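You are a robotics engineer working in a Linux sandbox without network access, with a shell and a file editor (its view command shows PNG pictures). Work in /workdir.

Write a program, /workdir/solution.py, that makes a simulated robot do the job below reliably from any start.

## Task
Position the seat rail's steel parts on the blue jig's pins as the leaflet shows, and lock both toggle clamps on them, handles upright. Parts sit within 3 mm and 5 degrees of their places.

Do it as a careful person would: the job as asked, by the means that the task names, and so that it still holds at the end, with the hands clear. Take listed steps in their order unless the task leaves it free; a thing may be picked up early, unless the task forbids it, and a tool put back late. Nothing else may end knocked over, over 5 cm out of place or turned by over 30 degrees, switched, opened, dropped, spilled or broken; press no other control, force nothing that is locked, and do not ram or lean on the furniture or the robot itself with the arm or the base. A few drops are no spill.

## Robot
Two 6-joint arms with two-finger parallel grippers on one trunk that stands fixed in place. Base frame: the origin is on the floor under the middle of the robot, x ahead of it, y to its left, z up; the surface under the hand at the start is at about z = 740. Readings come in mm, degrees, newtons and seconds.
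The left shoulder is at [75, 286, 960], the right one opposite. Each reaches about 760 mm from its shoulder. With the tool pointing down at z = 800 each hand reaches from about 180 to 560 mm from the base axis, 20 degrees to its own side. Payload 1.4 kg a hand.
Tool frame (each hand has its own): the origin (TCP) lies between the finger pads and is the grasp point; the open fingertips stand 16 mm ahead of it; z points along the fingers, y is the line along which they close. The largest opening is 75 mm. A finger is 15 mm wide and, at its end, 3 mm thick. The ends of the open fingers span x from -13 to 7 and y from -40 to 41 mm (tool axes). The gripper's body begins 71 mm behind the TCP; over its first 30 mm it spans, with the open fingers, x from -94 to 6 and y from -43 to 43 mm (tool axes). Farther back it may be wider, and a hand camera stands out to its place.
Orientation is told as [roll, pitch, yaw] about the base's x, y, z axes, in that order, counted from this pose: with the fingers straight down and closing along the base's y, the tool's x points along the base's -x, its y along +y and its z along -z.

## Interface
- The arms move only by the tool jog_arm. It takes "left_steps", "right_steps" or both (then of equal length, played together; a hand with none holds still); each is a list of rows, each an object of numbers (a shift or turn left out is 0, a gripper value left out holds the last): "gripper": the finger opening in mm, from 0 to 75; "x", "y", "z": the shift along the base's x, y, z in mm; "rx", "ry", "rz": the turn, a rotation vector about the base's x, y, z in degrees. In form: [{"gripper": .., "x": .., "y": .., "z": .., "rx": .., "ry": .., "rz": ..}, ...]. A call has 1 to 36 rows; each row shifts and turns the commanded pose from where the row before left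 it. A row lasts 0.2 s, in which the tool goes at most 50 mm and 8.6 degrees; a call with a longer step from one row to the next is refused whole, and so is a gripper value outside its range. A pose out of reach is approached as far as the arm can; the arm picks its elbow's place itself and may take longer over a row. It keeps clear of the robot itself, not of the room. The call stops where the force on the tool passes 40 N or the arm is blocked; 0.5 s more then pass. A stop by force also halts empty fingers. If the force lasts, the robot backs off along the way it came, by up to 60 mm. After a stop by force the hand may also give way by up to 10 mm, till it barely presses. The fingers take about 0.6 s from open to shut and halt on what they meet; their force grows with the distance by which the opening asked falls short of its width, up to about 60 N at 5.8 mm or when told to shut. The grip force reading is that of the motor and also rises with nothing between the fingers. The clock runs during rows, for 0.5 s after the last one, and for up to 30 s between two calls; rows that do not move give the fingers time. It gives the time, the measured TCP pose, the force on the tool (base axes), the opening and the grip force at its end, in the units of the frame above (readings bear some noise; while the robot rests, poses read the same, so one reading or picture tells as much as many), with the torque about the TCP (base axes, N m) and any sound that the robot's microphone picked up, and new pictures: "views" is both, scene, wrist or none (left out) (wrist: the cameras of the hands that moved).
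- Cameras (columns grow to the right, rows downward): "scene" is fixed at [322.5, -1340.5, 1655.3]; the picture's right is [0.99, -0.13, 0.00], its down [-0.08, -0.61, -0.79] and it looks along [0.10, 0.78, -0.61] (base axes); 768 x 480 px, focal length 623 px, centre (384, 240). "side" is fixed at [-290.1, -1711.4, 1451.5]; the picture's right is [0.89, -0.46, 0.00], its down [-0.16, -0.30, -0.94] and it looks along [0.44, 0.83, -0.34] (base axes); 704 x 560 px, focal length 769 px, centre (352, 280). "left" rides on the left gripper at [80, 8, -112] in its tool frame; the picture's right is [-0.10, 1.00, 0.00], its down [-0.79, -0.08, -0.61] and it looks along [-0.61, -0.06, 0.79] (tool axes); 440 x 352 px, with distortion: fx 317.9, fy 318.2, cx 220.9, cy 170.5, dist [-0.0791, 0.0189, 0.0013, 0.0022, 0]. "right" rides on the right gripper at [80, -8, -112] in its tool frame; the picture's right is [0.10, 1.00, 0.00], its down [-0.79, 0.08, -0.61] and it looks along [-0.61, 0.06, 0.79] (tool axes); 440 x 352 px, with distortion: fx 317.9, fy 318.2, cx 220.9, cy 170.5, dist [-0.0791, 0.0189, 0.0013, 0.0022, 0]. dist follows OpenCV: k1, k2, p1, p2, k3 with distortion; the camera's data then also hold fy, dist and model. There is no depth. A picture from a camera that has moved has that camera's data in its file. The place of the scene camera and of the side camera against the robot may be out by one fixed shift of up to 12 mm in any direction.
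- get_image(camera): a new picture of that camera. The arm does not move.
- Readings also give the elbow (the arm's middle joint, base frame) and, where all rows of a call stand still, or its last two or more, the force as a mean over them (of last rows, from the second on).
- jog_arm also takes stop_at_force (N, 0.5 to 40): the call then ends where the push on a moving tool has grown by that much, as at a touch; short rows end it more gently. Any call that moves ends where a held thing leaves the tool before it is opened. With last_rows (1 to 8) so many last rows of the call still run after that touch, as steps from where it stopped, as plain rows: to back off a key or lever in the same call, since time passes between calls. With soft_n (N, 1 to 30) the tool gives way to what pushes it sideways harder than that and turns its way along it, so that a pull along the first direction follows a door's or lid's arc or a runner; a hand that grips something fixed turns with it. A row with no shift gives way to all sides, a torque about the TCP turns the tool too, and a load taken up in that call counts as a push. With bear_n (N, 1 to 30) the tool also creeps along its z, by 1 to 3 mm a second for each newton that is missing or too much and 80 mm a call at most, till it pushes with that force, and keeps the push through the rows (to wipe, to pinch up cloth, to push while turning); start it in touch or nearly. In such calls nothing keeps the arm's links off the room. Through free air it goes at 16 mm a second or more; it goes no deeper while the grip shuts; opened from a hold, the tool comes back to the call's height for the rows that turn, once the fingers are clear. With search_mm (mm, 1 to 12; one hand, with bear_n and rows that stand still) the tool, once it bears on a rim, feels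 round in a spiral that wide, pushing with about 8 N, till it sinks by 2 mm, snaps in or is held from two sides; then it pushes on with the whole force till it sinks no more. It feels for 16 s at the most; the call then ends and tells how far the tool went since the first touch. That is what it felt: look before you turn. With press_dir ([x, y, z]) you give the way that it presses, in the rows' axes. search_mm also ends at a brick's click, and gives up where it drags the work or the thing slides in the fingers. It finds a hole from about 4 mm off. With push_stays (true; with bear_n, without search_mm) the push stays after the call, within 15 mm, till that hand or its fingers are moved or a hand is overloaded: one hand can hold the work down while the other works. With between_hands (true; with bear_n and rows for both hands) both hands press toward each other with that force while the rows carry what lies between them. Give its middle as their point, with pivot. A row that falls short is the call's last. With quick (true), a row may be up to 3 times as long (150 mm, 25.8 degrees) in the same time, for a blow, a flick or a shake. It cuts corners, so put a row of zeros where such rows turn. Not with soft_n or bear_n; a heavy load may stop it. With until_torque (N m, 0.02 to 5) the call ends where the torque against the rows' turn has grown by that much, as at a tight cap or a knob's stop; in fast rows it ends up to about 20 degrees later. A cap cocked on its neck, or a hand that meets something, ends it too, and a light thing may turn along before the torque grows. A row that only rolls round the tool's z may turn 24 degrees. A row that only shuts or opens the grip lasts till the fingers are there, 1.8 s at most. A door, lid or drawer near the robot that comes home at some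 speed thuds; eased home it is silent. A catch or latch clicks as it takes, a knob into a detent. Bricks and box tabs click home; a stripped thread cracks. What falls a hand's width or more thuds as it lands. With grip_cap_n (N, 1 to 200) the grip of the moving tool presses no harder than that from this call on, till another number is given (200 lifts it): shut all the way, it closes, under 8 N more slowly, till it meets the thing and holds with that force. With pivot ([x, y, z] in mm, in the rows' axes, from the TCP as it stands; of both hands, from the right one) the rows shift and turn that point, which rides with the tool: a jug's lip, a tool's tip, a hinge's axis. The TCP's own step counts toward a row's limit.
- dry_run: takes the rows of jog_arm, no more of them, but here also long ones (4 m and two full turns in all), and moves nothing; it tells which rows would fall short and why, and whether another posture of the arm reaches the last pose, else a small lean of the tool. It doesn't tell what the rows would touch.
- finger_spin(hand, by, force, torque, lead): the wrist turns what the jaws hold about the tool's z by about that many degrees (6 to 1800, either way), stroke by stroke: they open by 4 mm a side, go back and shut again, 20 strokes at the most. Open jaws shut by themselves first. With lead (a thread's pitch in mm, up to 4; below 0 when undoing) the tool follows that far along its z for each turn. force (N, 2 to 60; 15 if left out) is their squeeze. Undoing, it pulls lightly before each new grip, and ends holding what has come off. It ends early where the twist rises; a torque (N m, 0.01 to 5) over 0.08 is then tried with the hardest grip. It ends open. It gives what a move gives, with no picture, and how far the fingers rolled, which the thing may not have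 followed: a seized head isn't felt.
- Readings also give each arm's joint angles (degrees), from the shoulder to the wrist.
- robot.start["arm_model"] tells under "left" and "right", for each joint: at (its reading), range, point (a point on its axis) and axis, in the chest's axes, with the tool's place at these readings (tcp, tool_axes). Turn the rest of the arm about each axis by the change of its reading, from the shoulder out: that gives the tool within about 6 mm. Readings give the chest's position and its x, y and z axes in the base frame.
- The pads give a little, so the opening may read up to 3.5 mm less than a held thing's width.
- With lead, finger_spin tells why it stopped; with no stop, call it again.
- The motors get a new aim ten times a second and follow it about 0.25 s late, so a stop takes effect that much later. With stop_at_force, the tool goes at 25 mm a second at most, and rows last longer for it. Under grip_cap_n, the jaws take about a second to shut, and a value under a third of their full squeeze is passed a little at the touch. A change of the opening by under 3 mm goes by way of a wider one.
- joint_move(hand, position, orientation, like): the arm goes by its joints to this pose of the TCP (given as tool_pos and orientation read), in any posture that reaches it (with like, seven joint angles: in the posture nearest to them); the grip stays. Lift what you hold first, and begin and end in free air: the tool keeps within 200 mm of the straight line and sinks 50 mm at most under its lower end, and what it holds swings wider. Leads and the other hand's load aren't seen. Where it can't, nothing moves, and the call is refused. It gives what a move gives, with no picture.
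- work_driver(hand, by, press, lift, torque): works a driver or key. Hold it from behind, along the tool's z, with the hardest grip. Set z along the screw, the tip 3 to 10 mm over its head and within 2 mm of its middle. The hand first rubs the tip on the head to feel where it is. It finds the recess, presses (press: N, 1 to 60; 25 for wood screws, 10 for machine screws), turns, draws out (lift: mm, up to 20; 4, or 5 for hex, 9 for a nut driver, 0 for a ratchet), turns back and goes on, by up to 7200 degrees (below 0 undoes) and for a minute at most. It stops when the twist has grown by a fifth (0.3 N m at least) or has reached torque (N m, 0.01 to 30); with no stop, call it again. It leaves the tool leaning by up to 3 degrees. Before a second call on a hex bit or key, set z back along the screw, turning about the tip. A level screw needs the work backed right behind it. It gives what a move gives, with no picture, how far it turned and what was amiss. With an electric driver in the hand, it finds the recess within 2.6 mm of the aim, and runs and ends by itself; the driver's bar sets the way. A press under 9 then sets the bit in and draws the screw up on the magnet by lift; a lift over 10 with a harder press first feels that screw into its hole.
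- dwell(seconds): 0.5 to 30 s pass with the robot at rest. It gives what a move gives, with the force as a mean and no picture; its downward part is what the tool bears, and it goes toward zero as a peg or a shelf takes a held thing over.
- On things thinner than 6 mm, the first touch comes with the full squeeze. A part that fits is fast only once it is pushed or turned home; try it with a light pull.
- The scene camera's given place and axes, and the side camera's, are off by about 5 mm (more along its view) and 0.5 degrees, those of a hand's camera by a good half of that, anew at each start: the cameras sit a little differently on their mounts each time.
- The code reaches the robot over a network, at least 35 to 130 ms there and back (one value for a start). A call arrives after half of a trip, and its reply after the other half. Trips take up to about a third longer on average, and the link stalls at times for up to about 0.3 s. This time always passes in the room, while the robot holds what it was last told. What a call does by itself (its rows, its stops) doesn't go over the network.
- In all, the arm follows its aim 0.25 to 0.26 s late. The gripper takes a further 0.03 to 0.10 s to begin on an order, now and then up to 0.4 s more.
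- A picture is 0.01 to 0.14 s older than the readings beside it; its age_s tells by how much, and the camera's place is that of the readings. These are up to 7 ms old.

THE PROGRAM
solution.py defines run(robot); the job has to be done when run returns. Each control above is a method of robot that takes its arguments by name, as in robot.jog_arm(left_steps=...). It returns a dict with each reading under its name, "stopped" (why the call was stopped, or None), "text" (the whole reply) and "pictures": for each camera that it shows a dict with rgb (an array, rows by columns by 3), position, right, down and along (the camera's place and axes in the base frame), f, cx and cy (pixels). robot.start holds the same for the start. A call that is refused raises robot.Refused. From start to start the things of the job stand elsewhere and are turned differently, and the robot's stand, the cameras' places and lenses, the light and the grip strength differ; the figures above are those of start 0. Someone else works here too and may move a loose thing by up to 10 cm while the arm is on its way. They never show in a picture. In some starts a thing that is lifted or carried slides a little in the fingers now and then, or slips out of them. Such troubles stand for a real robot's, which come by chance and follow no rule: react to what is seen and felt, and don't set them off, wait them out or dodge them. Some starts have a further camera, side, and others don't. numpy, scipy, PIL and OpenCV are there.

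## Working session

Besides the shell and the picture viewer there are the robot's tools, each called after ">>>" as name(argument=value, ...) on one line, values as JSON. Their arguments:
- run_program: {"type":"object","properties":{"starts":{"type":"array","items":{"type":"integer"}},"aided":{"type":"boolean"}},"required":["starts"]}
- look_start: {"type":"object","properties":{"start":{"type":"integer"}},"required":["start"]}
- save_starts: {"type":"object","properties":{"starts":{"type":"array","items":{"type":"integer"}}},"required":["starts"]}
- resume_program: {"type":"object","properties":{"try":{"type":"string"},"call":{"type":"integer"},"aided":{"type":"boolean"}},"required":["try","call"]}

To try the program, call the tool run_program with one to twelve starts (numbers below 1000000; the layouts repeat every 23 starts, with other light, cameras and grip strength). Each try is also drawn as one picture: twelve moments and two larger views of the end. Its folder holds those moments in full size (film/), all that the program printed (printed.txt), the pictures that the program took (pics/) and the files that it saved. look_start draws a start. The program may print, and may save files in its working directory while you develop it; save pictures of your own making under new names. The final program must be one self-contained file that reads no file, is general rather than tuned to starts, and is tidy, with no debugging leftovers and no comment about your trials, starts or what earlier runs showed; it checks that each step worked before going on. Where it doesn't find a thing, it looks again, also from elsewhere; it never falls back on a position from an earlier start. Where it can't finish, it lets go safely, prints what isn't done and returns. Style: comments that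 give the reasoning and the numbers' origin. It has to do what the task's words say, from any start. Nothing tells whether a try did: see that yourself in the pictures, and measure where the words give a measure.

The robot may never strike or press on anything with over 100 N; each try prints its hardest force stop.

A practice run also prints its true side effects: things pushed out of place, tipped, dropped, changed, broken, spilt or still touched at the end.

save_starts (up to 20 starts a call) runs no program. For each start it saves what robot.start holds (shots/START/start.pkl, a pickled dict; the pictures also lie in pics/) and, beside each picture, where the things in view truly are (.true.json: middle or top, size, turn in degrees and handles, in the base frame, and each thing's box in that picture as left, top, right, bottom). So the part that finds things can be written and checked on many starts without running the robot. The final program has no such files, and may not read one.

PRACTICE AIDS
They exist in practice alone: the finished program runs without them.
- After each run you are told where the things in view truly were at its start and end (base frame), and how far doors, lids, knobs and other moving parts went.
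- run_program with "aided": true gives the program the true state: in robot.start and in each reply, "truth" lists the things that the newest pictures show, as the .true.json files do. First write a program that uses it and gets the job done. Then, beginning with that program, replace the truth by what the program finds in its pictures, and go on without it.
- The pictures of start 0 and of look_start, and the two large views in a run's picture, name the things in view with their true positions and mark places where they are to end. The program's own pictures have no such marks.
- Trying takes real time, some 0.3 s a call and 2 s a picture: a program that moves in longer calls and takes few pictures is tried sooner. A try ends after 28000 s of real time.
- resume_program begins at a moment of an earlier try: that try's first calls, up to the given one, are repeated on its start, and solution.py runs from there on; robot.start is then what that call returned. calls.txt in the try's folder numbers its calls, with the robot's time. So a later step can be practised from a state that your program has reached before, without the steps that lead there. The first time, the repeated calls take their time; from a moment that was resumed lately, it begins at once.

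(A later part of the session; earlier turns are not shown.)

```bash
cd /workdir; cut -c1-260 runs/011_start3/dev.txt | head -170
```

```text
[   0      0s] survey
[   1      5s]   travel right [ 237.4 -383.8 1044.4] q[-25.  -9.  98.  86.  90.  -0.] off[ 0.1 -0.2 -0.   0.3  0.2 -0.6] (1 calls, cpu 0.5)
[   2     11s]   travel left [ 237.4  383.2 1044.4] q[-25.  -9.  98.  86.  90.  -0.] off[ 0.3 -0.3  0.   0.3  0.5  0. ] (1 calls, cpu 0.6)
[   3     11s]   look scene: jig q0.78 sh0.8 s1; panel q0.81 sh1.0 s1 e[ 9.3  2.2 -0.3] 1d tilt0/0 missing ['chan', 'bulk', 'bulk', 'nut', 'nut', 'seat', 'seat', 'belt'] (1 calls, cpu 6.6)
[   4     11s]   look side: jig q0.74 sh0.9 s1; chann q0.83 sh1.0 s1 e[ 8.5  2.3 -0.1] 0d tilt0/0; panel q0.55 sh0.6 s3 e[10.2 -0.1 -0.3] 1d tilt0/0 missing ['bulk', 'bulk', 'nut', 'nut', 'seat', 'seat', 'belt'] (1 calls, cpu 2.3)
[   5     25s]   travel right [ 349.1 -344.6  971.4] q[ -9.   3. 103.  68.  75. -62.] off[-0.2 -0.   0.3 -0.2  0.   0. ] (1 calls, cpu 0.3)
[   6     25s]   look right: jig q0.74 sh0.9 s9; chann q0.66 sh0.6 s3 e[ 5.4  1.7 -0.2] 0d tilt0/0; bulkh q0.74 sh1.0 s0 e[6.3 1.3 0.2] -0d tilt0/0; bulkh q0.67 sh1.0 s0 e[7.1 1.5 0.2] -0d tilt0/0 missing ['nut', 'nut', 'seat', 'seat', 'belt'] (1 calls, cpu 5.
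[   7     34s]   travel right [ 417.6 -242.   985.2] q[ 20.  24.  77.  81. 101. -60.] off[-0.1 -0.4  0.3  0.1 -0.4 -0.1] (1 calls, cpu 0.2)
[   8     34s]   look right: jig q0.78 sh0.7 s2; chann q0.71 sh0.4 s1 e[ 5.2  1.4 -0.2] 0d tilt0/0; bulkh q0.77 sh1.0 s0 e[6.1 1.1 0.2] -0d tilt0/0; bulkh q0.68 sh1.0 s3 e[6.8 1.6 0.2] -0d tilt0/0; nut q0.86 sh0.8 s0 e[ 6.7  1.4 -0.2] -0d tilt0/0; nut q0.80 sh
[   9     45s]   travel right [ 247.6 -373.1 1042.6] q[-25.  -9.  98.  86.  90.  -0.] off[ 0.2 -0.3  0.1  0.3 -0.  -0.2] (1 calls, cpu 0.2)
[  10     50s]   travel left [422.3  30.8 976.4] q[ 34.  29.  71.  58.  76. -28.] off[-0.1 -0.  -0.3  0.6 -0.1  0.2] (1 calls, cpu 0.4)
[  11     50s]   look left: jig q0.64 sh0.9 s9; chann q0.87 sh0.3 s8 e[ 4.1  1.9 -0.2] 0d tilt0/0; nut q0.78 sh1.0 s2 e[ 5.9  1.8 -0.3] -0d tilt0/0; panel q0.75 sh0.6 s2 e[ 6.6  1.1 -0.3] 1d tilt0/0; belt  q0.75 sh0.9 s0 e[5.9 3.1 0.4] 3d tilt0/0 missing ['sea
[  12     57s]   travel left [372.5 -18.3 919.7] q[ 46.  19.  98.  28.  80. -17.] off[-0.1  0.2  0.   0.1 -0.  -0.4] (1 calls, cpu 0.4)
[  13     57s]   look left: jig q0.75 sh0.9 s3; chann q0.82 sh0.1 s1 e[ 3.7  1.6 -0.1] 0d tilt0/0; nut q0.80 sh1.0 s0 e[ 6.1  1.6 -0.3] 0d tilt0/0; panel q0.71 sh0.5 s0 e[ 7.   1.5 -0.4] 1d tilt0/0; belt  q0.76 sh0.7 s1 e[5.9 3.3 0.3] 3d tilt0/0 missing ['seat
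[  14     65s]   travel left [ 241.1  375.1 1043.2] q[-25.  -9.  98.  86.  90.  -0.] off[-0.1  0.1 -0.1 -0.  -0.  -0.2] (1 calls, cpu 0.2)
[  15     70s]   travel right [ 375.9 -429.9 1002.7] q[-36.  11.  89.  77.  83.  86.] off[-0.1 -0.1  0.2 -0.2  0.3 -0.4] (1 calls, cpu 0.2)
[  16     70s]   look right: jig q0.79 sh0.0 s0; panel q0.90 sh1.0 s10 e[ 7.1  1.3 -0.4] 1d tilt0/0; seat  q0.65 sh1.0 s0 e[7.3 2.1 0.6] 0d tilt0/0 missing ['seat'] (1 calls, cpu 2.6)
[  17     76s]   travel right [ 316.5 -328.8  975. ] q[-12.  -8. 112.  70.  99.  79.] off[-0.1 -0.3  0.1 -0.1 -0.   0.2] (1 calls, cpu 0.2)
[  18     76s]   look right: jig q0.81 sh0.2 s1; panel q0.88 sh1.0 s5 e[ 7.2  1.6 -0.3] 1d tilt0/0; seat  q0.69 sh0.8 s1 e[7.2 2.4 0.5] 0d tilt0/0; belt  q0.78 sh0.4 s5 e[5.8 2.1 0. ] 2d tilt0/0 missing ['seat'] (1 calls, cpu 3.6)
[  20     89s]   travel right [ 408.8 -166.3  950.5] q[  18.   21.   85.   74.   68. -100.] off[-0.  -0.3  0.3  0.3  0.3  0.2] (2 calls, cpu 0.2)
[  21     89s]   look right: jig q0.70 sh0.1 s5; chann q0.76 sh0.9 s3 e[ 3.6  1.7 -0. ] 0d tilt0/0; nut q0.80 sh1.0 s0 e[ 3.3  1.9 -0.2] 4d tilt0/0 missing ['seat'] (1 calls, cpu 3.3)
[  22    100s]   travel right [ 329.9 -322.5  929.6] q[ -9.  12. 104.  67.  90.  15.] off[-0.  -0.   0.2 -0.2 -0.1 -0.3] (1 calls, cpu 0.2)
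[  23    100s]   look right: jig q0.77 sh0.5 s2; seat  q0.68 sh0.1 s0 e[7.2 2.2 0.4] 0d tilt0/0; belt  q0.72 sh1.0 s1 e[ 5.7  1.8 -0.1] 1d tilt0/0 missing ['seat'] (1 calls, cpu 1.9)
[  24    108s]   travel right [ 341.2 -125.3 1019.7] q[ 37.  11.  82.  80.  82. -66.] off[-0.  -0.1  0.5 -0.   0.1  0.2] (1 calls, cpu 0.2)
[  25    108s]   look right: jig q0.75 sh0.1 s2; chann q0.81 sh1.0 s2 e[3.6 1.7 0. ] 0d tilt0/0 missing ['seat'] (1 calls, cpu 3.0)
[  26    116s]   travel right [ 311.9 -434.   907.3] q[-14.  22. 104.  68. 109. -41.] off[ 0.1 -0.2  0.2 -0.  -0.3 -0.1] (1 calls, cpu 0.2)
[  27    116s]   look right: jig q0.82 sh0.0 s0 missing ['seat'] (1 calls, cpu 3.3)
[  28    123s]   travel right [ 246.2 -373.7 1042.1] q[-25.  -9.  98.  86.  90.  -0.] off[ 0.1 -0.2  0.1  0.6  0.2 -0.1] (1 calls, cpu 0.2)
[  29    123s]   look scene: jig q0.78 sh0.9 s2; chann q0.81 sh0.7 s5 e[ 3.5  1.7 -0.1] 0d tilt0/0; seat  q0.73 sh1.0 s1 e[7.4 2.  0.3] 0d tilt0/0 missing ['seat'] (1 calls, cpu 1.8)
[  30    123s]   look side: jig q0.74 sh0.9 s1; chann q0.82 sh1.0 s2 e[ 3.5  1.6 -0. ] 0d tilt0/0; seat  q0.75 sh0.7 s0 e[7.3 2.  0.3] 0d tilt0/0 missing ['seat'] (1 calls, cpu 1.9)
[  31    130s]   travel right [ 201.7 -441.2  923.5] q[-52. -26. 137.  49.  80. -35.] off[-0.2 -0.6  0.   0.3  0.   0.1] (1 calls, cpu 0.2)
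[  32    130s]   look right: jig q0.74 sh0.4 s1 missing ['seat'] (1 calls, cpu 1.9)
[  33    136s]   travel right [ 260.  -449.7  936.6] q[-36.  -7. 119.  59.  84. -58.] off[-0.1  0.2  0.1  0.4 -0.1  0.1] (1 calls, cpu 0.1)
[  34    136s]   look right: jig q0.73 sh0.5 s2; chann q0.75 sh0.2 s1 e[ 3.5  1.6 -0. ] 0d tilt0/0 missing ['seat'] (1 calls, cpu 4.3)
[  35    148s]   travel right [ 362.2 -397.  1014.2] q[-31.   5.  93.  78.  85.  92.] off[ 0.  -0.   0.2  0.5  0.1 -0.1] (1 calls, cpu 0.2)
[  36    148s]   look right: jig q0.64 sh0.0 s1 missing ['seat'] (1 calls, cpu 3.0)
[  37    155s]   travel right [ 253.2 -398.2 1001.7] q[-34.  -6. 105.  78.  91.  20.] off[-0.   0.1 -0.3  0.  -0.2  0.1] (1 calls, cpu 0.1)
[  38    155s]   look right: jig q0.73 sh0.3 s1 missing ['seat'] (1 calls, cpu 3.6)
[  39    164s]   travel right [ 233.8 -475.5  884.3] q[ -54.   -2.  127.   56.   71. -103.] off[-0.  -0.1  0.2  0.2  0.1  0.1] (1 calls, cpu 0.2)
[  40    164s]   look right: jig q0.72 sh0.9 s2 missing ['seat'] (1 calls, cpu 3.7)
[  41    172s]   travel right [ 217.3 -539.8  889.4] q[-70.   5. 120.  53.  61. -93.] off[-0.1 -0.  -0.   0.3  0.2 -0.3] (1 calls, cpu 0.2)
[  42    172s]   look right: jig q0.73 sh0.5 s3; chann q0.78 sh0.1 s0 e[3.5 1.7 0. ] 0d tilt0/0 missing ['seat'] (1 calls, cpu 2.6)
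[  43    178s]   travel right [  96.7 -511.3  969.9] q[-91. -12. 116.  74.  70. -95.] off[-0.3 -0.2 -0.2  0.7 -0.2 -0.6] (1 calls, cpu 0.1)
[  44    178s]   look right: jig q0.72 sh0.5 s3; chann q0.81 sh0.0 s0 e[3.5 1.6 0. ] 0d tilt0/0 missing ['seat'] (1 calls, cpu 3.0)
[  45    184s]   travel right [ 215.3 -476.   951.4] q[-55. -11. 120.  66.  73. -85.] off[-0.3 -0.1 -0.1  0.4 -0.3 -0.4] (1 calls, cpu 0.1)
[  46    184s]   look right: jig q0.70 sh0.7 s1; chann q0.73 sh0.8 s4 e[3.4 1.6 0. ] 0d tilt0/0 missing ['seat'] (1 calls, cpu 2.2)
[  47    189s]   travel right [ 218.1 -496.2  985.2] q[-50.  -5. 107.  71.  86. -61.] off[-0.2 -0.1  0.2  0.6 -0.3 -0.3] (1 calls, cpu 0.1)
[  48    189s]   look right: jig q0.72 sh0.4 s1; chann q0.80 sh0.1 s0 e[3.4 1.6 0. ] 0d tilt0/0 missing ['seat'] (1 calls, cpu 3.6)
[  49    197s]   travel right [ 194.4 -319.  1013.7] q[-15. -31. 119.  81.  95.  31.] off[-0.2 -0.5 -0.1  0.5 -0.1 -0.3] (1 calls, cpu 0.2)
[  50    197s]   look right: jig q0.77 sh0.5 s1 missing ['seat'] (1 calls, cpu 2.5)
[  51    203s]   travel right [ 247.3 -374.1 1040.5] q[-25.  -9.  98.  86.  90.  -0.] off[-0.   0.1  0.4  0.1  0.1  0.4] (1 calls, cpu 0.2)
[  52    203s]   look scene: jig q0.78 sh0.9 s2; chann q0.81 sh0.7 s1 e[ 3.4  1.6 -0. ] 0d tilt0/0 missing ['seat'] (1 calls, cpu 2.0)
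[  53    203s]   look side: jig q0.74 sh0.9 s1; chann q0.82 sh1.0 s3 e[3.4 1.6 0. ] 0d tilt0/0 missing ['seat'] (1 calls, cpu 1.9)
[  54    210s]   travel right [ 315.2 -400.8  966.1] q[-16.  11.  98.  75.  96. -27.] off[-0.2 -0.3  0.3 -0.  -0.2  0.1] (1 calls, cpu 0.1)
[  55    210s]   look right: jig q0.73 sh0.4 s3; chann q0.71 sh0.1 s1 e[3.4 1.6 0. ] 0d tilt0/0 missing ['seat'] (1 calls, cpu 3.1)
[  56    216s]   travel right [ 244.1 -447.5  992.2] q[-35.  -1. 104.  76.  93. -30.] off[-0.1  0.1 -0.2  0.5 -0.1 -0.2] (1 calls, cpu 0.1)
[  57    216s]   look right: jig q0.74 sh0.4 s1 missing ['seat'] (1 calls, cpu 2.9)
[  58    225s]   travel right [ 369.  -322.1  939.4] q[ -7.   4. 108.  66. 103. 104.] off[ 0.1 -0.1  0.2 -0.1 -0.  -0.2] (1 calls, cpu 0.1)
[  59    225s]   look right: jig q0.80 sh0.1 s4 missing ['seat'] (1 calls, cpu 3.5)
[  60    236s]   travel right [ 336.7 -451.4  975.8] q[ -8.  17.  99.  75. 123. -61.] off[-0.1 -0.5  0.5  0.1 -0.4 -0.1] (1 calls, cpu 0.1)
[  61    236s]   look right: jig q0.84 sh0.0 s2 missing ['seat'] (1 calls, cpu 3.3)
[  62    243s]   travel right [ 247.  -578.4  944.4] q[-51.   9. 103.  64.  93. -99.] off[-0.4  0.1 -0.1  0.   0.  -0.2] (1 calls, cpu 0.2)
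[  63    243s]   look right: jig q0.74 sh0.1 s0 missing ['seat'] (1 calls, cpu 3.3)
[  64    251s]   travel right [ 245.5 -374.6 1042. ] q[-25.  -9.  98.  86.  90.  -0.] off[-0.1 -0.6  0.5  0.2  0.1 -0.2] (1 calls, cpu 0.1)
[  65    257s]   travel left [471.5 174.2 907.5] q[ 11.  28.  87.  54.  55. -82.] off[-0.2 -0.3  0.3 -0.2  0.1  0. ] (1 calls, cpu 0.2)
[  66    257s]   look left: jig q0.72 sh0.7 s2 missing ['seat'] (1 calls, cpu 2.6)
[  67    266s]   travel left [ 241.   375.3 1043.4] q[-25.  -9.  98.  86.  90.  -0.] off[ 0.1 -0.2  0.3 -0.2  0.1 -0.2] (1 calls, cpu 0.2)
[  68    269s]   travel right [ 260.3 -407.1  915.9] q[-28.  -8. 126.  53.  89. -24.] off[ 0.2 -0.2  0.4  0.1  0.1  0.3] (1 calls, cpu 0.1)
[  69    269s]   look right: jig q0.73 sh0.4 s1 missing ['seat'] (1 calls, cpu 2.1)
[  70    276s]   travel right [ 328.9 -358.   974.5] q[-21.  -3. 108.  70.  94.  81.] off[-0.   0.   0.   0.7  0.  -0.2] (1 calls, cpu 0.2)
[  71    276s]   look right: jig q0.75 sh0.1 s0 missing ['seat'] (1 calls, cpu 2.8)
[  72    284s]   travel right [ 265.2 -189.8  989.3] q[ 15.   3. 104.  81.  81.  43.] off[-0.  -0.1  0.2  0.2  0.1  0.3] (1 calls, cpu 0.2)
[  73    284s]   look right: jig q0.77 sh0.5 s0 missing ['seat'] (1 calls, cpu 3.7)
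[  74    292s]   travel right [ 223.1 -434.1  999.9] q[-41. -17. 114.  73.  82. -55.] off[ 0.1 -0.3 -0.1 -0.1  0.1  0.3] (1 calls, cpu 0.2)
[  75    292s]   look right: jig q0.74 sh0.5 s1 missing ['seat'] (1 calls, cpu 2.3)
[  76    298s]   travel right [ 247.7 -375.1 1040.8] q[-25.  -9.  98.  86.  90.  -0.] off[-0.1  0.2  0.2  0.2 -0.1 -0.2] (1 calls, cpu 0.1)
[  77    298s]   look scene: jig q0.79 sh0.9 s2 missing ['seat'] (1 calls, cpu 1.9)
[  78    298s]   look side: jig q0.74 sh0.9 s1 missing ['seat'] (1 calls, cpu 1.4)
[  79    305s]   travel right [ 370.1 -270.4  904.7] q[  9.   2. 119.  46. 111.  67.] off[ 0.1 -0.2  0.2  0.1 -0.3 -0.3] (1 calls, cpu 0.1)
[  80    305s]   look right: jig q0.77 sh0.5 s2 missing ['seat'] (1 calls, cpu 1.9)
[  81    310s]   travel right [ 419.8 -217.6  935.9] q[ 15.  16.  95.  62. 108.  82.] off[ 0.1 -0.2  0.3  0.3  0.1 -0.2] (1 calls, cpu 0.1)
[  82    310s]   look right: jig q0.79 sh0.5 s2 missing ['seat'] (1 calls, cpu 1.9)
[  83    314s]   travel right [ 421.8 -201.   894.5] q[ 23.  21.  99.  58. 122.  97.] off[ 0.2 -0.2  0.3 -0.1 -0.1 -0.1] (1 calls, cpu 0.1)
[  84    314s]   look right: jig q0.74 sh0.5 s3 missing ['seat'] (1 calls, cpu 2.1)
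[  85    320s]   travel right [ 308.1 -224.4  925.6] q[ 27. -12. 128.  51. 117.  72.] off[ 0.1  0.  -0.2  0.3  0.2  0.6] (1 calls, cpu 0.2)
[  86    320s]   look right: jig q0.79 sh0.7 s3 missing ['seat'] (1 calls, cpu 2.1)
[  87    326s]   travel right [ 259.4 -394.5  981.3] q[-26. -12. 115.  67.  89. -15.] off[-0.2 -0.4  0.1  0.4 -0.1  0.1] (1 calls, cpu 0.2)
[  88    326s]   look right: jig q0.77 sh0.6 s1 missing ['seat'] (1 calls, cpu 2.2)
[  89    334s]   travel right [ 336.6 -308.4  963. ] q[ -0.  -2. 109.  74. 109. 108.] off[-0.   0.1  0.1  0.5 -0.1 -0.2] (1 calls, cpu 0.2)
[  90    334s]   look right: jig q0.83 sh0.1 s2 missing ['seat'] (1 calls, cpu 3.0)
[  92    347s]   travel right [ 468.4 -219.1  925.6] q[  12.   29.   79.   71.   77. -102.] off[ 0.  -0.5  0.5 -0.3 -0.1  0.1] (2 calls, cpu 0.2)
[  93    347s]   look right: jig q0.76 sh0.5 s2; seat  q0.69 sh0.9 s0 e[3.6 2.8 0.6] 0d tilt0/0 (1 calls, cpu 3.6)
[  94    354s]   travel right [ 451.5 -112.9  922.5] q[ 22.  16. 101.  31.  69. -33.] off[-0.1  0.3  0.2  0.1 -0.  -0.3] (1 calls, cpu 0.1)
[  95    354s]   look right: jig q0.67 sh0.1 s3; seat  q0.74 sh1.0 s0 e[3.6 3.3 0.5] 0d tilt0/0 (1 calls, cpu 1.1)
[  95    354s] survey
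[  95    354s] move channel [316.3  17.5 740.1] -> 1.1 right grip(z[  0.   0. -10.] y[ 1. -0.  0.] p[ -0.  -21.5  25.2]) jig[ 0.  0. 34.]@180 (0 calls, cpu 0.6)
[  95    354s] pick channel right grip(z[  0.   0. -10.] y[ 1. -0.  0.] p[ -0.  -21.5  25.2])
[  95    354s]   look_at right channel 100.0
[  96    361s]     travel right [313.3  17.  870.3] q[ 57.  39.  78.  60.  90. -30.] off[ 0.2 -0.6  0.4  0.1 -0.3  0.2] (1 calls, cpu 0.3)
[  97    361s]     look right: jig q0.61 sh0.0 s2; chann q0.75 sh0.7 s2 e[3.3 1.5 0. ] 0d tilt0/0 (1 calls, cpu 1.1)
[  98    364s]   travel right [315.9  39.7 802.4] q[ 59.  48.  77.  50.  90. -29.] off[ 0.  -0.4  0.3 -0.1 -0.3 -0. ] (1 calls, cpu 0.1)
[  99    364s]   look right: jig q0.80 sh0.0 s4 (1 calls, cpu 0.5)
[  99    364s]   settle tol 2.5 miss [0.7 1.6] sag[0. 0. 0. 0. 0. 0.] (0 calls, cpu 0.0)
[ 100    367s]   slide miss [ 1.7  1.1 -0.1 -0.1 -0.1  0.1] F[-0.6 -1.1  0. ] (1 calls, cpu 0.0)
[ 101    369s]     nudge off [-0.1 -0.5  0.7 -0.3 -0.1  0.1] dp [-0.7 -1.4  1. ] F[-0.8 -1.7 -0.6] (1 calls, cpu 0.0)
[ 101    369s]   settle tol 2.0 miss [1.5 1. ] sag[ 0.   0.2 -0.3  0.1  0.1  0. ] (1 calls, cpu 0.0)
[ 102    371s]   slide miss [-1.1 -0.5 -1.4  0.  -0.4  0.1] F[-1.  -1.8  0.5] (1 calls, cpu 0.0)
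[ 103    372s]     nudge off [-0.1 -0.1  0.   0.  -0.   0. ] dp [0.5 0.1 0.9] F[-2.  -0.5 -0.1] (1 calls, cpu 0.0)
[ 103    372s]   settle tol 1.2 miss [0.5 0.8] sag[ 0.   0.3 -0.3  0.1  0.1  0. ] (1 calls, cpu 0.0)
[ 104    378s]   grip 75 -> 42.2 0.0N (1 calls, cpu 0.0)
[ 105    381s]   slide miss [ 1.6  1.9 16.3 -0.8  1.  -0.1] F[ 1.4  2.2 -4.7] (1 calls, cpu 0.0)
[ 106    381s]   look right: jig q0.89 sh0.0 s4; chann* q0.70 sh0.3 s0 e[3.  1.1 0.6] 1d tilt1/1 (1 calls, cpu 1.0)
[ 106    381s] put channel right jig[ 0.  0. 34.]@180
[ 107    418s]   travel right [ 484.6 -172.4  864.7] q[ 22.  40.  73.  62.  91. -65.] off[ 0.3  0.9  0.8 -0.8 -0.6  0.3] (1 calls, cpu 32.2)
[ 108    418s]   look right: chann* q0.76 sh0.3 s6 e[5.8 2.4 0.7] 0d tilt2/2 (1 calls, cpu 0.5)
[ 109    420s]     nudge off [ 0.1  0.9  0.2 -0.3 -1.1  0.2] dp [-2.4  3.5 -7.7] F[ 1.2  0.3 -2.5] (1 calls, cpu 0.0)
[ 110    421s]     nudge off [ 0.2  0.8  0.2 -0.1 -1.   0.2] dp [-3.2  3.7 -7.6] F[ 1.2  0.9 -3.9] (1 calls, cpu 0.0)
[ 111    422s]     nudge off [ 0.1  0.9 -0.   0.  -0.5  0.1] dp [-2.   1.4 -6.9] F[-0.1  0.1 -3.7] (1 calls, cpu 0.0)
[ 112    424s]     nudge off [ 0.1  0.7  0.1 -0.1 -0.2  0.2] dp [-1.5  1.1 -5.8] F[ 0.8  0.5 -4.3] (1 calls, cpu 0.0)
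[ 113    425s]     nudge off [ 0.   0.1  0.3 -0.2 -0.1  0. ] dp [-0.9  0.2 -2.2] F[ 2.3  1.  -3.2] (1 calls, cpu 0.0)
[ 113    425s]   settle tol 2.0 miss [ 0.6 -1.9] sag[-0.2 -1.1 -0.4  0.4  1.2 -0.2] (5 calls, cpu 0.0)
[ 114    427s]   slide miss [ 1.3  3.   3.1 -0.6  0.   0.1] F[-2.4 -1.7 -5.2] (1 calls, cpu 0.0)
[ 115    427s]   look right: chann* q0.77 sh0.3 s2 e[5.4 2.6 1.2] 0d tilt1/1 (1 calls, cpu 1.0)
[ 116    429s]     nudge off [ 0.   0.2 -0.1 -0.1 -0.  -0. ] dp [ 0.2  0.3 -1.1] F[-0.5 -0.5 -4.4] (1 calls, cpu 0.0)
[ 116    429s]   settle tol 1.0 miss [ 1.  -0.9] sag[-0.2 -1.2 -0.4  0.4  1.2 -0.2] (1 calls, cpu 0.0)
[ 117    430s]   nudge off [-0.2 -0.2  0.6 -0.3 -0.1 -0.1] dp [-0.9 -1.7 -1. ] F[-0.4 -0.3 -4.6] (1 calls, cpu 0.0)
[ 118    432s]   nudge off [ 0.  -0.5  0.7 -0.6  0.   0.1] dp [-0.2 -0.1  0.7] F[-0.1  0.2 -4. ] (1 calls, cpu 0.0)
[ 119    433s]   nudge off [ 0.  -0.1  0.6 -0.7  0.   0.1] dp [-0.2 -0.  -2. ] F[ 0.1 -0.1 -4.3] (1 calls, cpu 0.0)
[ 120    434s]   nudge off [ 0.   0.5  0.1 -0.5  0.1  0.1] dp [-0.1 -0.1 -4.1] F[-0.8 -0.5 -4.5] (1 calls, cpu 0.0)
[ 121    435s]   nudge off [-0.1  0.4 -0.3  0.2 -0.   0.1] dp [ 0.3 -0.5 -1.3] F[-0.9 -0.6 -3.7] (1 calls, cpu 0.0)
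[ 122    437s]   nudge off [ 0.  -0.  -0.2  0.1  0.3  0.1] dp [ 0.9 -0.3  1.2] F[-1.1  1.7 -2.9] (1 calls, cpu 0.0)
[ 123    438s]   grip 36 -> 35.4 0.0N (1 calls, cpu 0.0)
[ 124    443s]   slide miss [ 1.1 -1.9 -8.   0.8  0.3 -0. ] F[1.6 1.2 1.1] (1 calls, cpu 0.0)
[ 124    443s]   look_at right channel 100.0
[ 125    445s]     travel right [ 485. -182.  912.] q[ 23.  38.  72.  66.  93. -65.] off[ 0.  -1.8  0.4  0.3  0.5  0.1] (1 calls, cpu 0.1)
[ 126    445s]     look right: jig q0.55 sh0.4 s13; chann q0.75 sh0.6 s3 e[ 5.6  2.9 -0.3] 1d tilt0/0 (1 calls, cpu 1.5)
[ 126    445s] seated True [-0.2 -0.4 -0.   0.   0.1  0.2] (0 calls, cpu 0.0)
[ 126    445s] survey
[ 126    445s] move bulkhead [ 269.  -196.5  739.6] -> 2.9 right grip(z[-3.4  0.  -9.4] y[-0. -1.  0.] p[ 6.  19.6 25.5]) jig[  0.  -45.   35.6]@180 (0 calls, cpu 1.0)
[ 126    445s] move bulkhead [ 383.5 -212.   739.7] -> 2.8 right grip(z[-3.4  0.  -9.4] y[-0. -1.  0.] p[ 6.  19.6 25.5]) jig[  0.  -45.   35.6]@180 (0 calls, cpu 1.0)
[ 126    445s] pick bulkhead right grip(z[-3.4  0.  -9.4] y[-0. -1.  0.] p[ 6.  19.6 25.5])
[ 126    445s]   look_at right bulkhead 100.0
[ 127    455s]     travel right [ 364.8 -190.5  865.8] q[ 25.  10. 122.  39. 110.  75.] off[-0.2 -1.7  0.2 -0.2  1.5 -0.2] (1 calls, cpu 0.2)
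[ 128    455s]     look right: jig q0.80 sh0.4 s4; bulkh q0.67 sh1.0 s0 e[ 5.8  1.5 -0.2] 0d tilt0/0 (1 calls, cpu 2.3)
[ 129    460s]   travel right [ 364.4 -221.9  802.3] q[ 18.  16. 131.  22. 109.  68.] off[ 0.1 -0.7  0.3  0.2  0.9  0.4] (1 calls, cpu 0.2)
[ 130    460s]   look right: jig q0.84 sh0.2 s3 (1 calls, cpu 1.8)
[ 130    460s]   settle tol 2.5 miss [1.9 1.5] sag[-0.2 -1.2 -0.4  0.4  1.2 -0.2] (0 calls, cpu 0.0)
[ 131    464s]   slide miss [-3.  -0.1 -1.6  0.1 -1.   0. ] F[-0.3 -0.7 -1.6] (1 calls, cpu 0.0)
[ 132    466s]     nudge off [-0.  -0.4 -0.1 -0.   0.9  0. ] dp [ 2.9 -2.   2.7] F[ 0.7  0.2 -0.2] (1 calls, cpu 0.0)
[ 133    467s]     nudge off [ 0.  -0.4  0.2 -0.1  0.5  0.1] dp [ 0.1 -1.3  1.2] F[ 0.5  0.8 -0.8] (1 calls, cpu 0.0)
[ 133    467s]   settle tol 2.0 miss [1.7 1.2] sag[-0.2 -0.9 -0.5  0.4  0.7 -0.2] (2 calls, cpu 0.0)
[ 134    469s]   slide miss [-0.9  0.1  0.1  0.  -0.4  0.2] F[ 0.1  0.8 -1.6] (1 calls, cpu 0.0)
[ 134    469s]   settle tol 1.2 miss [1.  1.3] sag[-0.2 -0.9 -0.5  0.4  0.7 -0.2] (0 calls, cpu 0.0)
[ 135    470s]   grip 0 -> 1.0 57.9N (1 calls, cpu 0.0)
[ 136    474s]   slide miss [-3.4  1.5 -6.5 -0.9 -0.5  0.3] F[-0.2  0.5  0.1] (1 calls, cpu 0.0)
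[ 137    474s]   look right: jig q0.79 sh0.2 s3; bulkh* q0.69 sh0.6 s0 e[ 4.6  2.2 -0.2] 0d tilt1/1 (1 calls, cpu 1.6)
[ 137    474s] put bulkhead right jig[  0.  -45.   35.6]@180
[ 138    482s]   travel right [ 483.1 -263.4  876.3] q[  6.  24. 100.  32.  93.   8.] off[-0.1 -0.4  0.   0.2  0.3  0. ] (1 calls, cpu 1.0)
[ 139    482s]   look right: jig q0.66 sh0.2 s1; bulkh* q0.75 sh0.6 s3 e[ 5.9  2.8 -0.5] 0d tilt1/1 (1 calls, cpu 0.9)
[ 139    482s]   settle tol 2.0 miss [1.8 1.5] sag[-0.2 -0.9 -0.5  0.4  0.7 -0.2] (0 calls, cpu 0.0)
[ 140    486s]   slide miss [-1.2 -1.6 -3.3  0.4 -0.1  0.1] F[ 0.3 -0.3 -1. ] (1 calls, cpu 0.0)
[ 141    486s]   look right: jig q0.71 sh0.2 s1; bulkh* q0.57 sh0.6 s0 e[ 6.3  2.8 -1.1] 0d tilt0/1 (1 calls, cpu 0.9)
[ 142    488s]     nudge off [-0.1 -0.2 -0.3  0.4  0.4  0. ] dp [ 0.7 -1.6  2.4] F[ 0.1 -0.1 -0.9] (1 calls, cpu 0.0)
[ 143    490s]     nudge off [-0.1 -0.2  0.1  0.1  0.2  0. ] dp [-0.4 -1.1  1.2] F[ 0.7 -0.2 -0.4] (1 calls, cpu 0.0)
[ 143    490s]   settle tol 1.0 miss [1.1 1.2] sag[-0.2 -0.7 -0.4  0.2  0.5 -0.2] (2 calls, cpu 0.0)
[ 144    491s]   nudge off [-0.1 -0.   0.2  0.1  0.1  0.1] dp [-1.5 -0.9 -0.9] F[-1.  -0.1 -1.1] (1 calls, cpu 0.0)
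[ 145    492s]   nudge off [-0.1 -0.  -0.1  0.1 -0.1  0. ] dp [ 0.1 -0.7  0.3] F[ 1.2  0.  -0.5] (1 calls, cpu 0.0)
[ 146    493s]   nudge off [-0.  -0.   0.   0.1 -0.   0. ] dp [-0.3 -0.2  0.2] F[-0.4  0.2 -0.4] (1 calls, cpu 0.0)
[ 147    495s]   grip 8.6 -> 8.0 0.0N (1 calls, cpu 0.0)
[ 148    500s]   slide miss [-2.1 -0.2 -6.7 -0.  -0.6  0. ] F[-0.1  0.5 -0.4] (1 calls, cpu 0.0)
```

View /workdir/runs/011_start3/film.png

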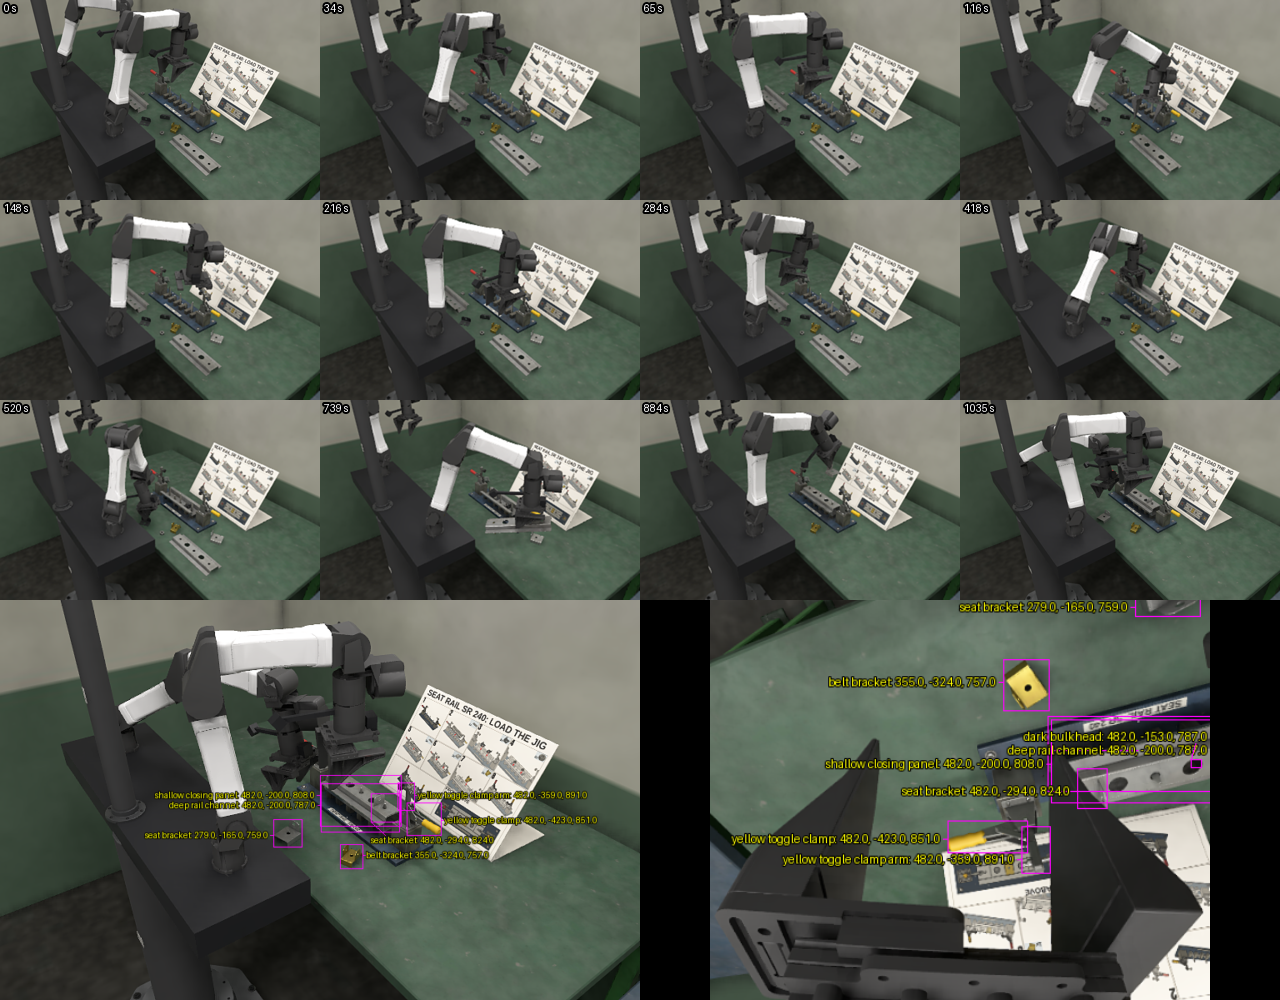

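```bash
cd /workdir; tail -n +171 runs/011_start3/dev.txt | grep -v -E "nudge|travel|look_at|survey|slide" | sed 's/ (.* calls, cpu [0-9]\.[0-9])//; s/sag\[.*//; s/jig q[^;]*; //; s/  */ /g' | cut -c1-190 | head -150
```

```text
[ 150 502s] look right: bulkh q0.67 sh0.6 s1 e[ 5.7 3. -0.4] 1d tilt0/0
[ 150 502s] seated True [ 0.2 0.2 -0.1 0. -0.1 0.3]
[ 150 502s] move bulkhead [ 269. -196.5 739.6] -> 3.1 right grip(z[ 3.4 0. -9.4] y[0. 1. 0.] p[-6. 19.6 25.5]) jig[ 0. 45. 35.6]@0
[ 150 502s] pick bulkhead right grip(z[ 3.4 0. -9.4] y[0. 1. 0.] p[-6. 19.6 25.5])
[ 152 508s] look right: bulkh q0.75 sh1.0 s2 e[ 4.8 0.8 -0.2] 0d tilt0/0
[ 154 514s] look right: jig q0.81 sh0.2 s2
[ 154 514s] settle tol 2.5 miss [ 1.2 -1.7] 
[ 155 518s] settle tol 2.0 miss [ 0.8 -0.8] 
[ 156 520s] settle tol 1.2 miss [ 0.9 -0.3] 
[ 157 521s] grip 0 -> 1.1 58.4N
[ 159 524s] look right: bulkh* q0.79 sh0.6 s0 e[ 4.9 1.2 -0.7] 0d tilt1/1
[ 159 524s] put bulkhead right jig[ 0. 45. 35.6]@0
[ 161 530s] look right: bulkh* q0.76 sh0.6 s1 e[ 5.8 2.5 -1.3] 0d tilt1/1
[ 163 534s] settle tol 2.0 miss [ 1.3 -0.5] 
[ 165 537s] look right: bulkh* q0.70 sh0.6 s4 e[ 6.4 2.5 -1.5] 0d tilt1/0
[ 165 537s] settle tol 1.0 miss [0.3 0.5] 
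[ 169 544s] grip 8.6 -> 8.1 0.0N
[ 172 551s] look right: bulkh q0.66 sh0.6 s1 e[ 4.8 2.9 -0.4] 0d tilt0/0
[ 172 551s] seated True [-0.3 0.2 -0. -0.1 0.1 -0. ]
[ 172 551s] move nut [ 291.3 -308.8 739.8] -> 8.4 right grip(z[-1.7 3. -9.4] y[-0.9 -0.5 0. ] p[ 3. -5.2 20. ]) jig[ 0. -45. 37.2]@-120
[ 172 551s] move nut [403.2 33.2 739.8] -> 8.5 right grip(z[ 1.7 3. -9.4] y[-0.9 0.5 0. ] p[-3. -5.2 20. ]) jig[ 0. -45. 37.2]@-60
[ 172 551s] pick nut right grip(z[-1.7 3. -9.4] y[-0.9 -0.5 0. ] p[ 3. -5.2 20. ])
[ 174 569s] look right: nut q0.88 sh1.0 s0 e[ 6.3 1.2 -0.4] 0d tilt0/0
[ 176 574s] look right: jig q0.77 sh0.1 s3
[ 180 579s] settle tol 2.5 miss [ 0.6 -1.4] 
[ 181 582s] settle tol 2.0 miss [ 0.5 -2.4] 
[ 187 590s] settle tol 1.2 miss [ 0.4 -0.4] 
[ 188 591s] grip 0 -> 18.1 58.3N
[ 190 594s] look right: nut* q0.91 sh0.6 s1 e[6.1 1.7 0.3] 1d tilt1/0
[ 190 594s] put nut right jig[ 0. -45. 37.2]@-120
[ 192 602s] look right: nut* q0.74 sh0.6 s1 e[ 5.3 2.6 -0.5] 0d tilt0/1
[ 193 604s] settle tol 2.0 miss [ 0.7 -2.5] 
[ 195 608s] look right: nut* q0.76 sh0.6 s1 e[ 5.5 2.3 -0.4] 1d tilt0/1
[ 197 611s] settle tol 1.0 miss [ 0.8 -1.1] 
[ 201 616s] grip 26 -> 26.0 0.0N
[ 202 621s] seated True [0. 0. 0. 0. 0. 0.]
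[ 202 621s] move nut [403.2 33.2 739.8] -> 8.6 right grip(z[ 1.7 3. -9.4] y[-0.9 0.5 0. ] p[-3. -5.2 20. ]) jig[ 0. 45. 37.2]@-60
[ 202 621s] pick nut right grip(z[ 1.7 3. -9.4] y[-0.9 0.5 0. ] p[-3. -5.2 20. ])
[ 204 634s] look right: nut q0.81 sh1.0 s0D e[ 3.4 2. -0.4] -1d tilt0/0; seat q0.67 sh0.2 s1 e[3.5 2.9 0.6] 0d tilt0/0
[ 206 638s] look right: seat q0.80 sh0.2 s2 e[3.5 2.6 0.6] 0d tilt0/0
[ 207 640s] settle tol 2.5 miss [2. 0.4] 
[ 211 646s] settle tol 2.0 miss [0.7 0.6] 
[ 212 648s] settle tol 1.2 miss [0.5 0.2] 
[ 213 649s] grip 0 -> 17.7 57.9N
[ 215 652s] look right: nut* q0.73 sh0.6 s1 e[4.1 1.5 0.6] -0d tilt1/1; seat q0.80 sh0.2 s0 e[3.5 2.5 0.6] -0d tilt0/0
[ 215 652s] put nut right jig[ 0. 45. 37.2]@-60
[ 217 663s] look right: nut* q0.83 sh0.6 s1 e[ 5.5 1.9 -0.5] 0d tilt1/3; seat q0.54 sh0.1 s0D e[2.4 2.9 0.6] 1d tilt0/0
[ 220 668s] settle tol 2.0 miss [ 0.9 -1.6] 
[ 222 671s] look right: nut* q0.80 sh0.6 s1 e[ 5.1 2.4 -1. ] 0d tilt0/2
[ 224 674s] settle tol 1.0 miss [0.6 0.6] 
[ 228 680s] grip 26 -> 25.9 0.1N
[ 229 684s] seated True [0. 0. 0. 0. 0. 0.]
[ 229 684s] move panel [ 326.3 -490. 740.3] -> 3.8 right grip(z[ 0. 1.7 -9.8] y[ 1. -0. 0.] p[-0. -2.3 21.8]) jig[ 0. 0. 59.8]@180
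[ 229 684s] pick panel right grip(z[ 0. 1.7 -9.8] y[ 1. -0. 0.] p[-0. -2.3 21.8])
[ 231 692s] look right: panel q0.90 sh0.7 s16 e[ 7.3 1. -0. ] 1d tilt0/0
[ 233 696s] look right: 
[ 233 696s] settle tol 2.5 miss [ 1.2 -2.6] 
[ 234 699s] settle tol 2.0 miss [ 1.1 -1.6] 
[ 235 701s] settle tol 1.2 miss [ 0.9 -0. ] 
[ 236 703s] grip 0 -> 47.4 58.1N
[ 238 706s] look right: panel* q0.65 sh0.4 s1 e[6. 1. 0.3] 1d tilt1/0
[ 238 706s] put panel right jig[ 0. 0. 59.8]@180
[ 242 749s] look right: panel* q0.69 sh0.4 s7D e[5.6 3.5 1. ] 0d tilt3/3
[ 245 754s] settle tol 2.0 miss [ 0.9 -3.5] 
[ 247 756s] look right: panel* q0.72 sh0.4 s2 e[5.8 3.1 1.4] 0d tilt1/1
[ 248 759s] settle tol 1.0 miss [0.9 1.1] 
[ 252 764s] grip 54 -> 54.0 0.0N
[ 255 770s] look right: panel q0.75 sh0.6 s2D e[5. 2. 1.7] 0d tilt4/0
[ 255 770s] seated False [ 0. 0.5 2.4 0.5 4.1 -0.1]
[ 255 770s] back_off
[ 255 770s] move panel [ 487.5 -198. 802. ] -> 4.1 right grip(z[ 0. 1.7 -9.8] y[ 1. -0. 0.] p[-0. -2.3 21.8]) jig[ 0. 0. 59.8]@180
[ 255 770s] pick panel right grip(z[ 0. 1.7 -9.8] y[ 1. -0. 0.] p[-0. -2.3 21.8])
[ 257 775s] look right: jig q0.74 sh0.1 s17
[ 260 780s] settle tol 2.5 miss [3. 2.1] 
[ 261 783s] settle tol 2.0 miss [ 1. -0.5] 
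[ 262 785s] settle tol 1.2 miss [1.2 1.7] 
[ 263 787s] grip 0 -> 47.0 57.9N
[ 264 790s] !! stopped in row 15 (right hand): the held thing left the tool; the commanded pose is now the measured one | stopped in row 15 (right hand): the held thing left the tool; the co
[ 264 790s] pick SETBACK stopped in row 15 (right hand): the held thing left the tool; the commanded pose is now the measured one
[ 264 790s] back_off
[ 265 792s] move panel [ 494.2 -194.8 869.7] -> 1.1 right grip(z[ 0. 1.7 -9.8] y[ 1. -0. -0.] p[ 0. -1.8 23.4]) jig[ 0. 0. 59.8]@180
[ 265 792s] put panel right jig[ 0. 0. 59.8]@180
[ 267 795s] look right: panel* q0.47 sh0.4 s26D e[10.7 1.8 29.1] 1d tilt2/0
[ 270 799s] settle tol 2.0 miss [ 1.6 -0.2] 
[ 272 802s] look right: panel* q0.72 sh0.4 s17D e[6. 1.8 8. ] 0d tilt5/0
[ 275 806s] settle tol 1.0 miss [ 1.1 -0.5] 
[ 279 812s] grip 54 -> 54.0 0.1N
[ 282 818s] look right: panel q0.63 sh0.6 s11 e[ 6. 2.6 -0.5] 0d tilt1/0
[ 282 818s] seated True [-0.3 -0.2 0.2 -0.1 -0.8 -0.4]
[ 282 818s] move seat bracket [ 465.8 -481.2 739.3] -> 3.0 right grip(z[-6.4 0. -7.7] y[-0. -1. 0.] p[ 10.8 -20.8 35.7]) jig[ 0. -90. 64.]@180
[ 282 818s] move seat bracket [596.7 81.4 740. ] -> 9.1 left grip(z[ 5. 0. -8.7] y[0. 1. 0.] p[ -8.5 -20.8 36.4]) table[366.8 -8.8 740. ]@-81
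[ 282 818s] pick seat bracket right grip(z[-6.4 0. -7.7] y[-0. -1. 0.] p[ 10.8 -20.8 35.7])
[ 284 830s] look right: seat q0.69 sh1.0 s6 e[ 7.6 1.3 -0.1] 0d tilt0/0
[ 286 834s] look right: jig q0.69 sh0.3 s6
[ 287 837s] settle tol 2.5 miss [2.6 1.1] 
[ 289 840s] settle tol 2.0 miss [1.7 0.2] 
[ 291 844s] settle tol 1.2 miss [ 0.5 -0.7] 
[ 292 845s] grip 0 -> 0.9 58.2N
[ 294 848s] look right: seat * q0.80 sh0.7 s1 e[ 7.7 1.9 -1.5] 1d tilt1/0
[ 294 848s] put seat bracket right jig[ 0. -90. 64.]@180
[ 297 887s] look right: seat * q0.65 sh0.7 s1 e[ 7.8 2.1 -1.3] 1d tilt2/1
[ 298 890s] settle tol 2.0 miss [0.6 0. ] 
[ 300 892s] look right: seat * q0.73 sh0.7 s1 e[ 8.4 2.6 -1.9] 0d tilt1/1
[ 305 899s] settle tol 1.0 miss [ 0.9 -1.1] 
[ 309 904s] grip 8.6 -> 8.1 0.0N
[ 312 910s] look right: seat q0.67 sh0.8 s1 e[ 6. 2.4 -0.6] 0d tilt0/0
[ 312 910s] seated True [ 0.3 0.1 -0. 0.1 0.1 -0.1]
[ 312 910s] move seat bracket [596.7 81.4 740. ] -> 9.4 left grip(z[ 5. 0. -8.7] y[0. 1. 0.] p[ -8.5 -20.8 36.4]) table[320.4 19.5 740. ]@37
[ 312 910s] pick seat bracket left grip(z[ 5. 0. -8.7] y[0. 1. 0.] p[ -8.5 -20.8 36.4])
[ 315 929s] look left: seat q0.76 sh1.0 s2 e[4. 5.4 0.1] 1d tilt0/0
[ 317 933s] look left: jig q0.70 sh0.0 s3
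[ 318 935s] settle tol 2.5 miss [ 1.4 -0.4] 
[ 319 937s] settle tol 2.0 miss [1. 0.] 
[ 323 943s] settle tol 1.2 miss [1.4 1.3] 
[ 324 944s] grip 0 -> 1.2 58.1N
[ 326 948s] look left: seat * q0.72 sh0.7 s1 e[3.5 4.8 0.3] 1d tilt3/2
[ 326 948s] put seat bracket left table[320.4 19.5 740. ]@37
[ 328 957s] look left: seat * q0.77 sh0.7 s2D e[ 4.5 1.9 -0.9] 1d tilt1/1
[ 330 961s] settle tol 2.0 miss [ 0.6 -1.4] 
[ 333 966s] grip 8.6 -> 8.2 0.1N
[ 336 974s] look left: seat q0.75 sh1.0 s5 e[4.5 0.5 0.3] 1d tilt0/0
[ 336 974s] move seat bracket [318.9 20.4 739.7] -> 9.4 left grip(z[-1.7 0. -9.8] y[-0. -1. 0.] p[ 3.3 -20.8 36.1]) table[ 289.3 -163.5 740. ]@104
[ 336 974s] pick seat bracket left grip(z[-1.7 0. -9.8] y[-0. -1. 0.] p[ 3.3 -20.8 36.1])
[ 338 989s] look left: seat q0.86 sh1.0 s6 e[4.8 0.7 0.2] 1d tilt0/0
[ 340 992s] look left: jig q0.83 sh0.0 s0
[ 341 994s] settle tol 2.5 miss [ 1.9 -2.3] 
[ 342 996s] settle tol 2.0 miss [ 1.1 -0.1] 
[ 345 1000s] settle tol 1.2 miss [0.8 0.3] 
[ 346 1002s] grip 0 -> 1.1 57.4N
[ 348 1005s] look left: seat * q0.81 sh0.6 s1 e[ 3.8 0.5 -0.6] 0d tilt0/0
[ 348 1005s] put seat bracket left table[ 289.3 -163.5 740. ]@104
[ 350 1011s] look left: seat * q0.79 sh0.6 s1 e[ 6. -0.7 -1.6] 0d tilt0/1
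[ 355 1018s] settle tol 2.0 miss [ 2.5 -0.7] 
[ 359 1025s] grip 8.6 -> 7.8 0.1N
[ 362 1030s] look left: seat q0.78 sh1.0 s3 e[6.1 0.4 0.4] 0d tilt0/0
[ 362 1030s] move seat bracket [ 288.9 -163.7 739.8] -> None
[ 362 1030s] back_off
[ 363 1034s] move seat bracket [ 288.9 -163.7 739.8] -> None
[ 363 1034s] back_off
[ 363 1034s] move seat bracket [ 288.9 -163.7 739.8] -> None
[ 363 1034s] back_off
[ 363 1034s] move seat bracket [ 288.9 -163.7 739.8] -> None
[ 363 1034s] back_off
[ 363 1034s] move seat bracket [ 288.9 -163.7 739.8] -> None
[ 363 1034s] back_off
[ 363 1034s] Traceback (most recent call last):
 File "solution.py", line 1627, in run
 job.run()
 ~~~~~~~^^
 File "solution.py", line 1523, in run
```

```bash
cd /workdir; cat > dev/ov.py <<'EOF'
import sys,cv2,numpy as np
run=sys.argv[1]; cols=int(sys.argv[2]); ims=[]
for n in sys.argv[3:]:
    r=run
    if ':' in n: r,n=n.split(':')
    im=cv2.imread(f'/workdir/runs/{r}/ov/{int(n):04d}.jpg')
    im=cv2.resize(im[:610],(int(1560/cols),int(1560/cols*610/880)),interpolation=cv2.INTER_AREA) if im.shape[1]==880 else cv2.resize(im,(int(1560/cols),int(1560/cols*610/880)),interpolation=cv2.INTER_AREA)
    cv2.putText(im,n,(5,20),0,0.7,(0,255,255),2); ims.append(im)
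while len(ims)%cols: ims.append(ims[0]*0)
cv2.imwrite('/workdir/tmp/ov.png',np.vstack([np.hstack(ims[i:i+cols]) for i in range(0,len(ims),cols)]))
EOF
python3 dev/ov.py 011_start3 2 255 300 115 195
```

```text
(no output)
```

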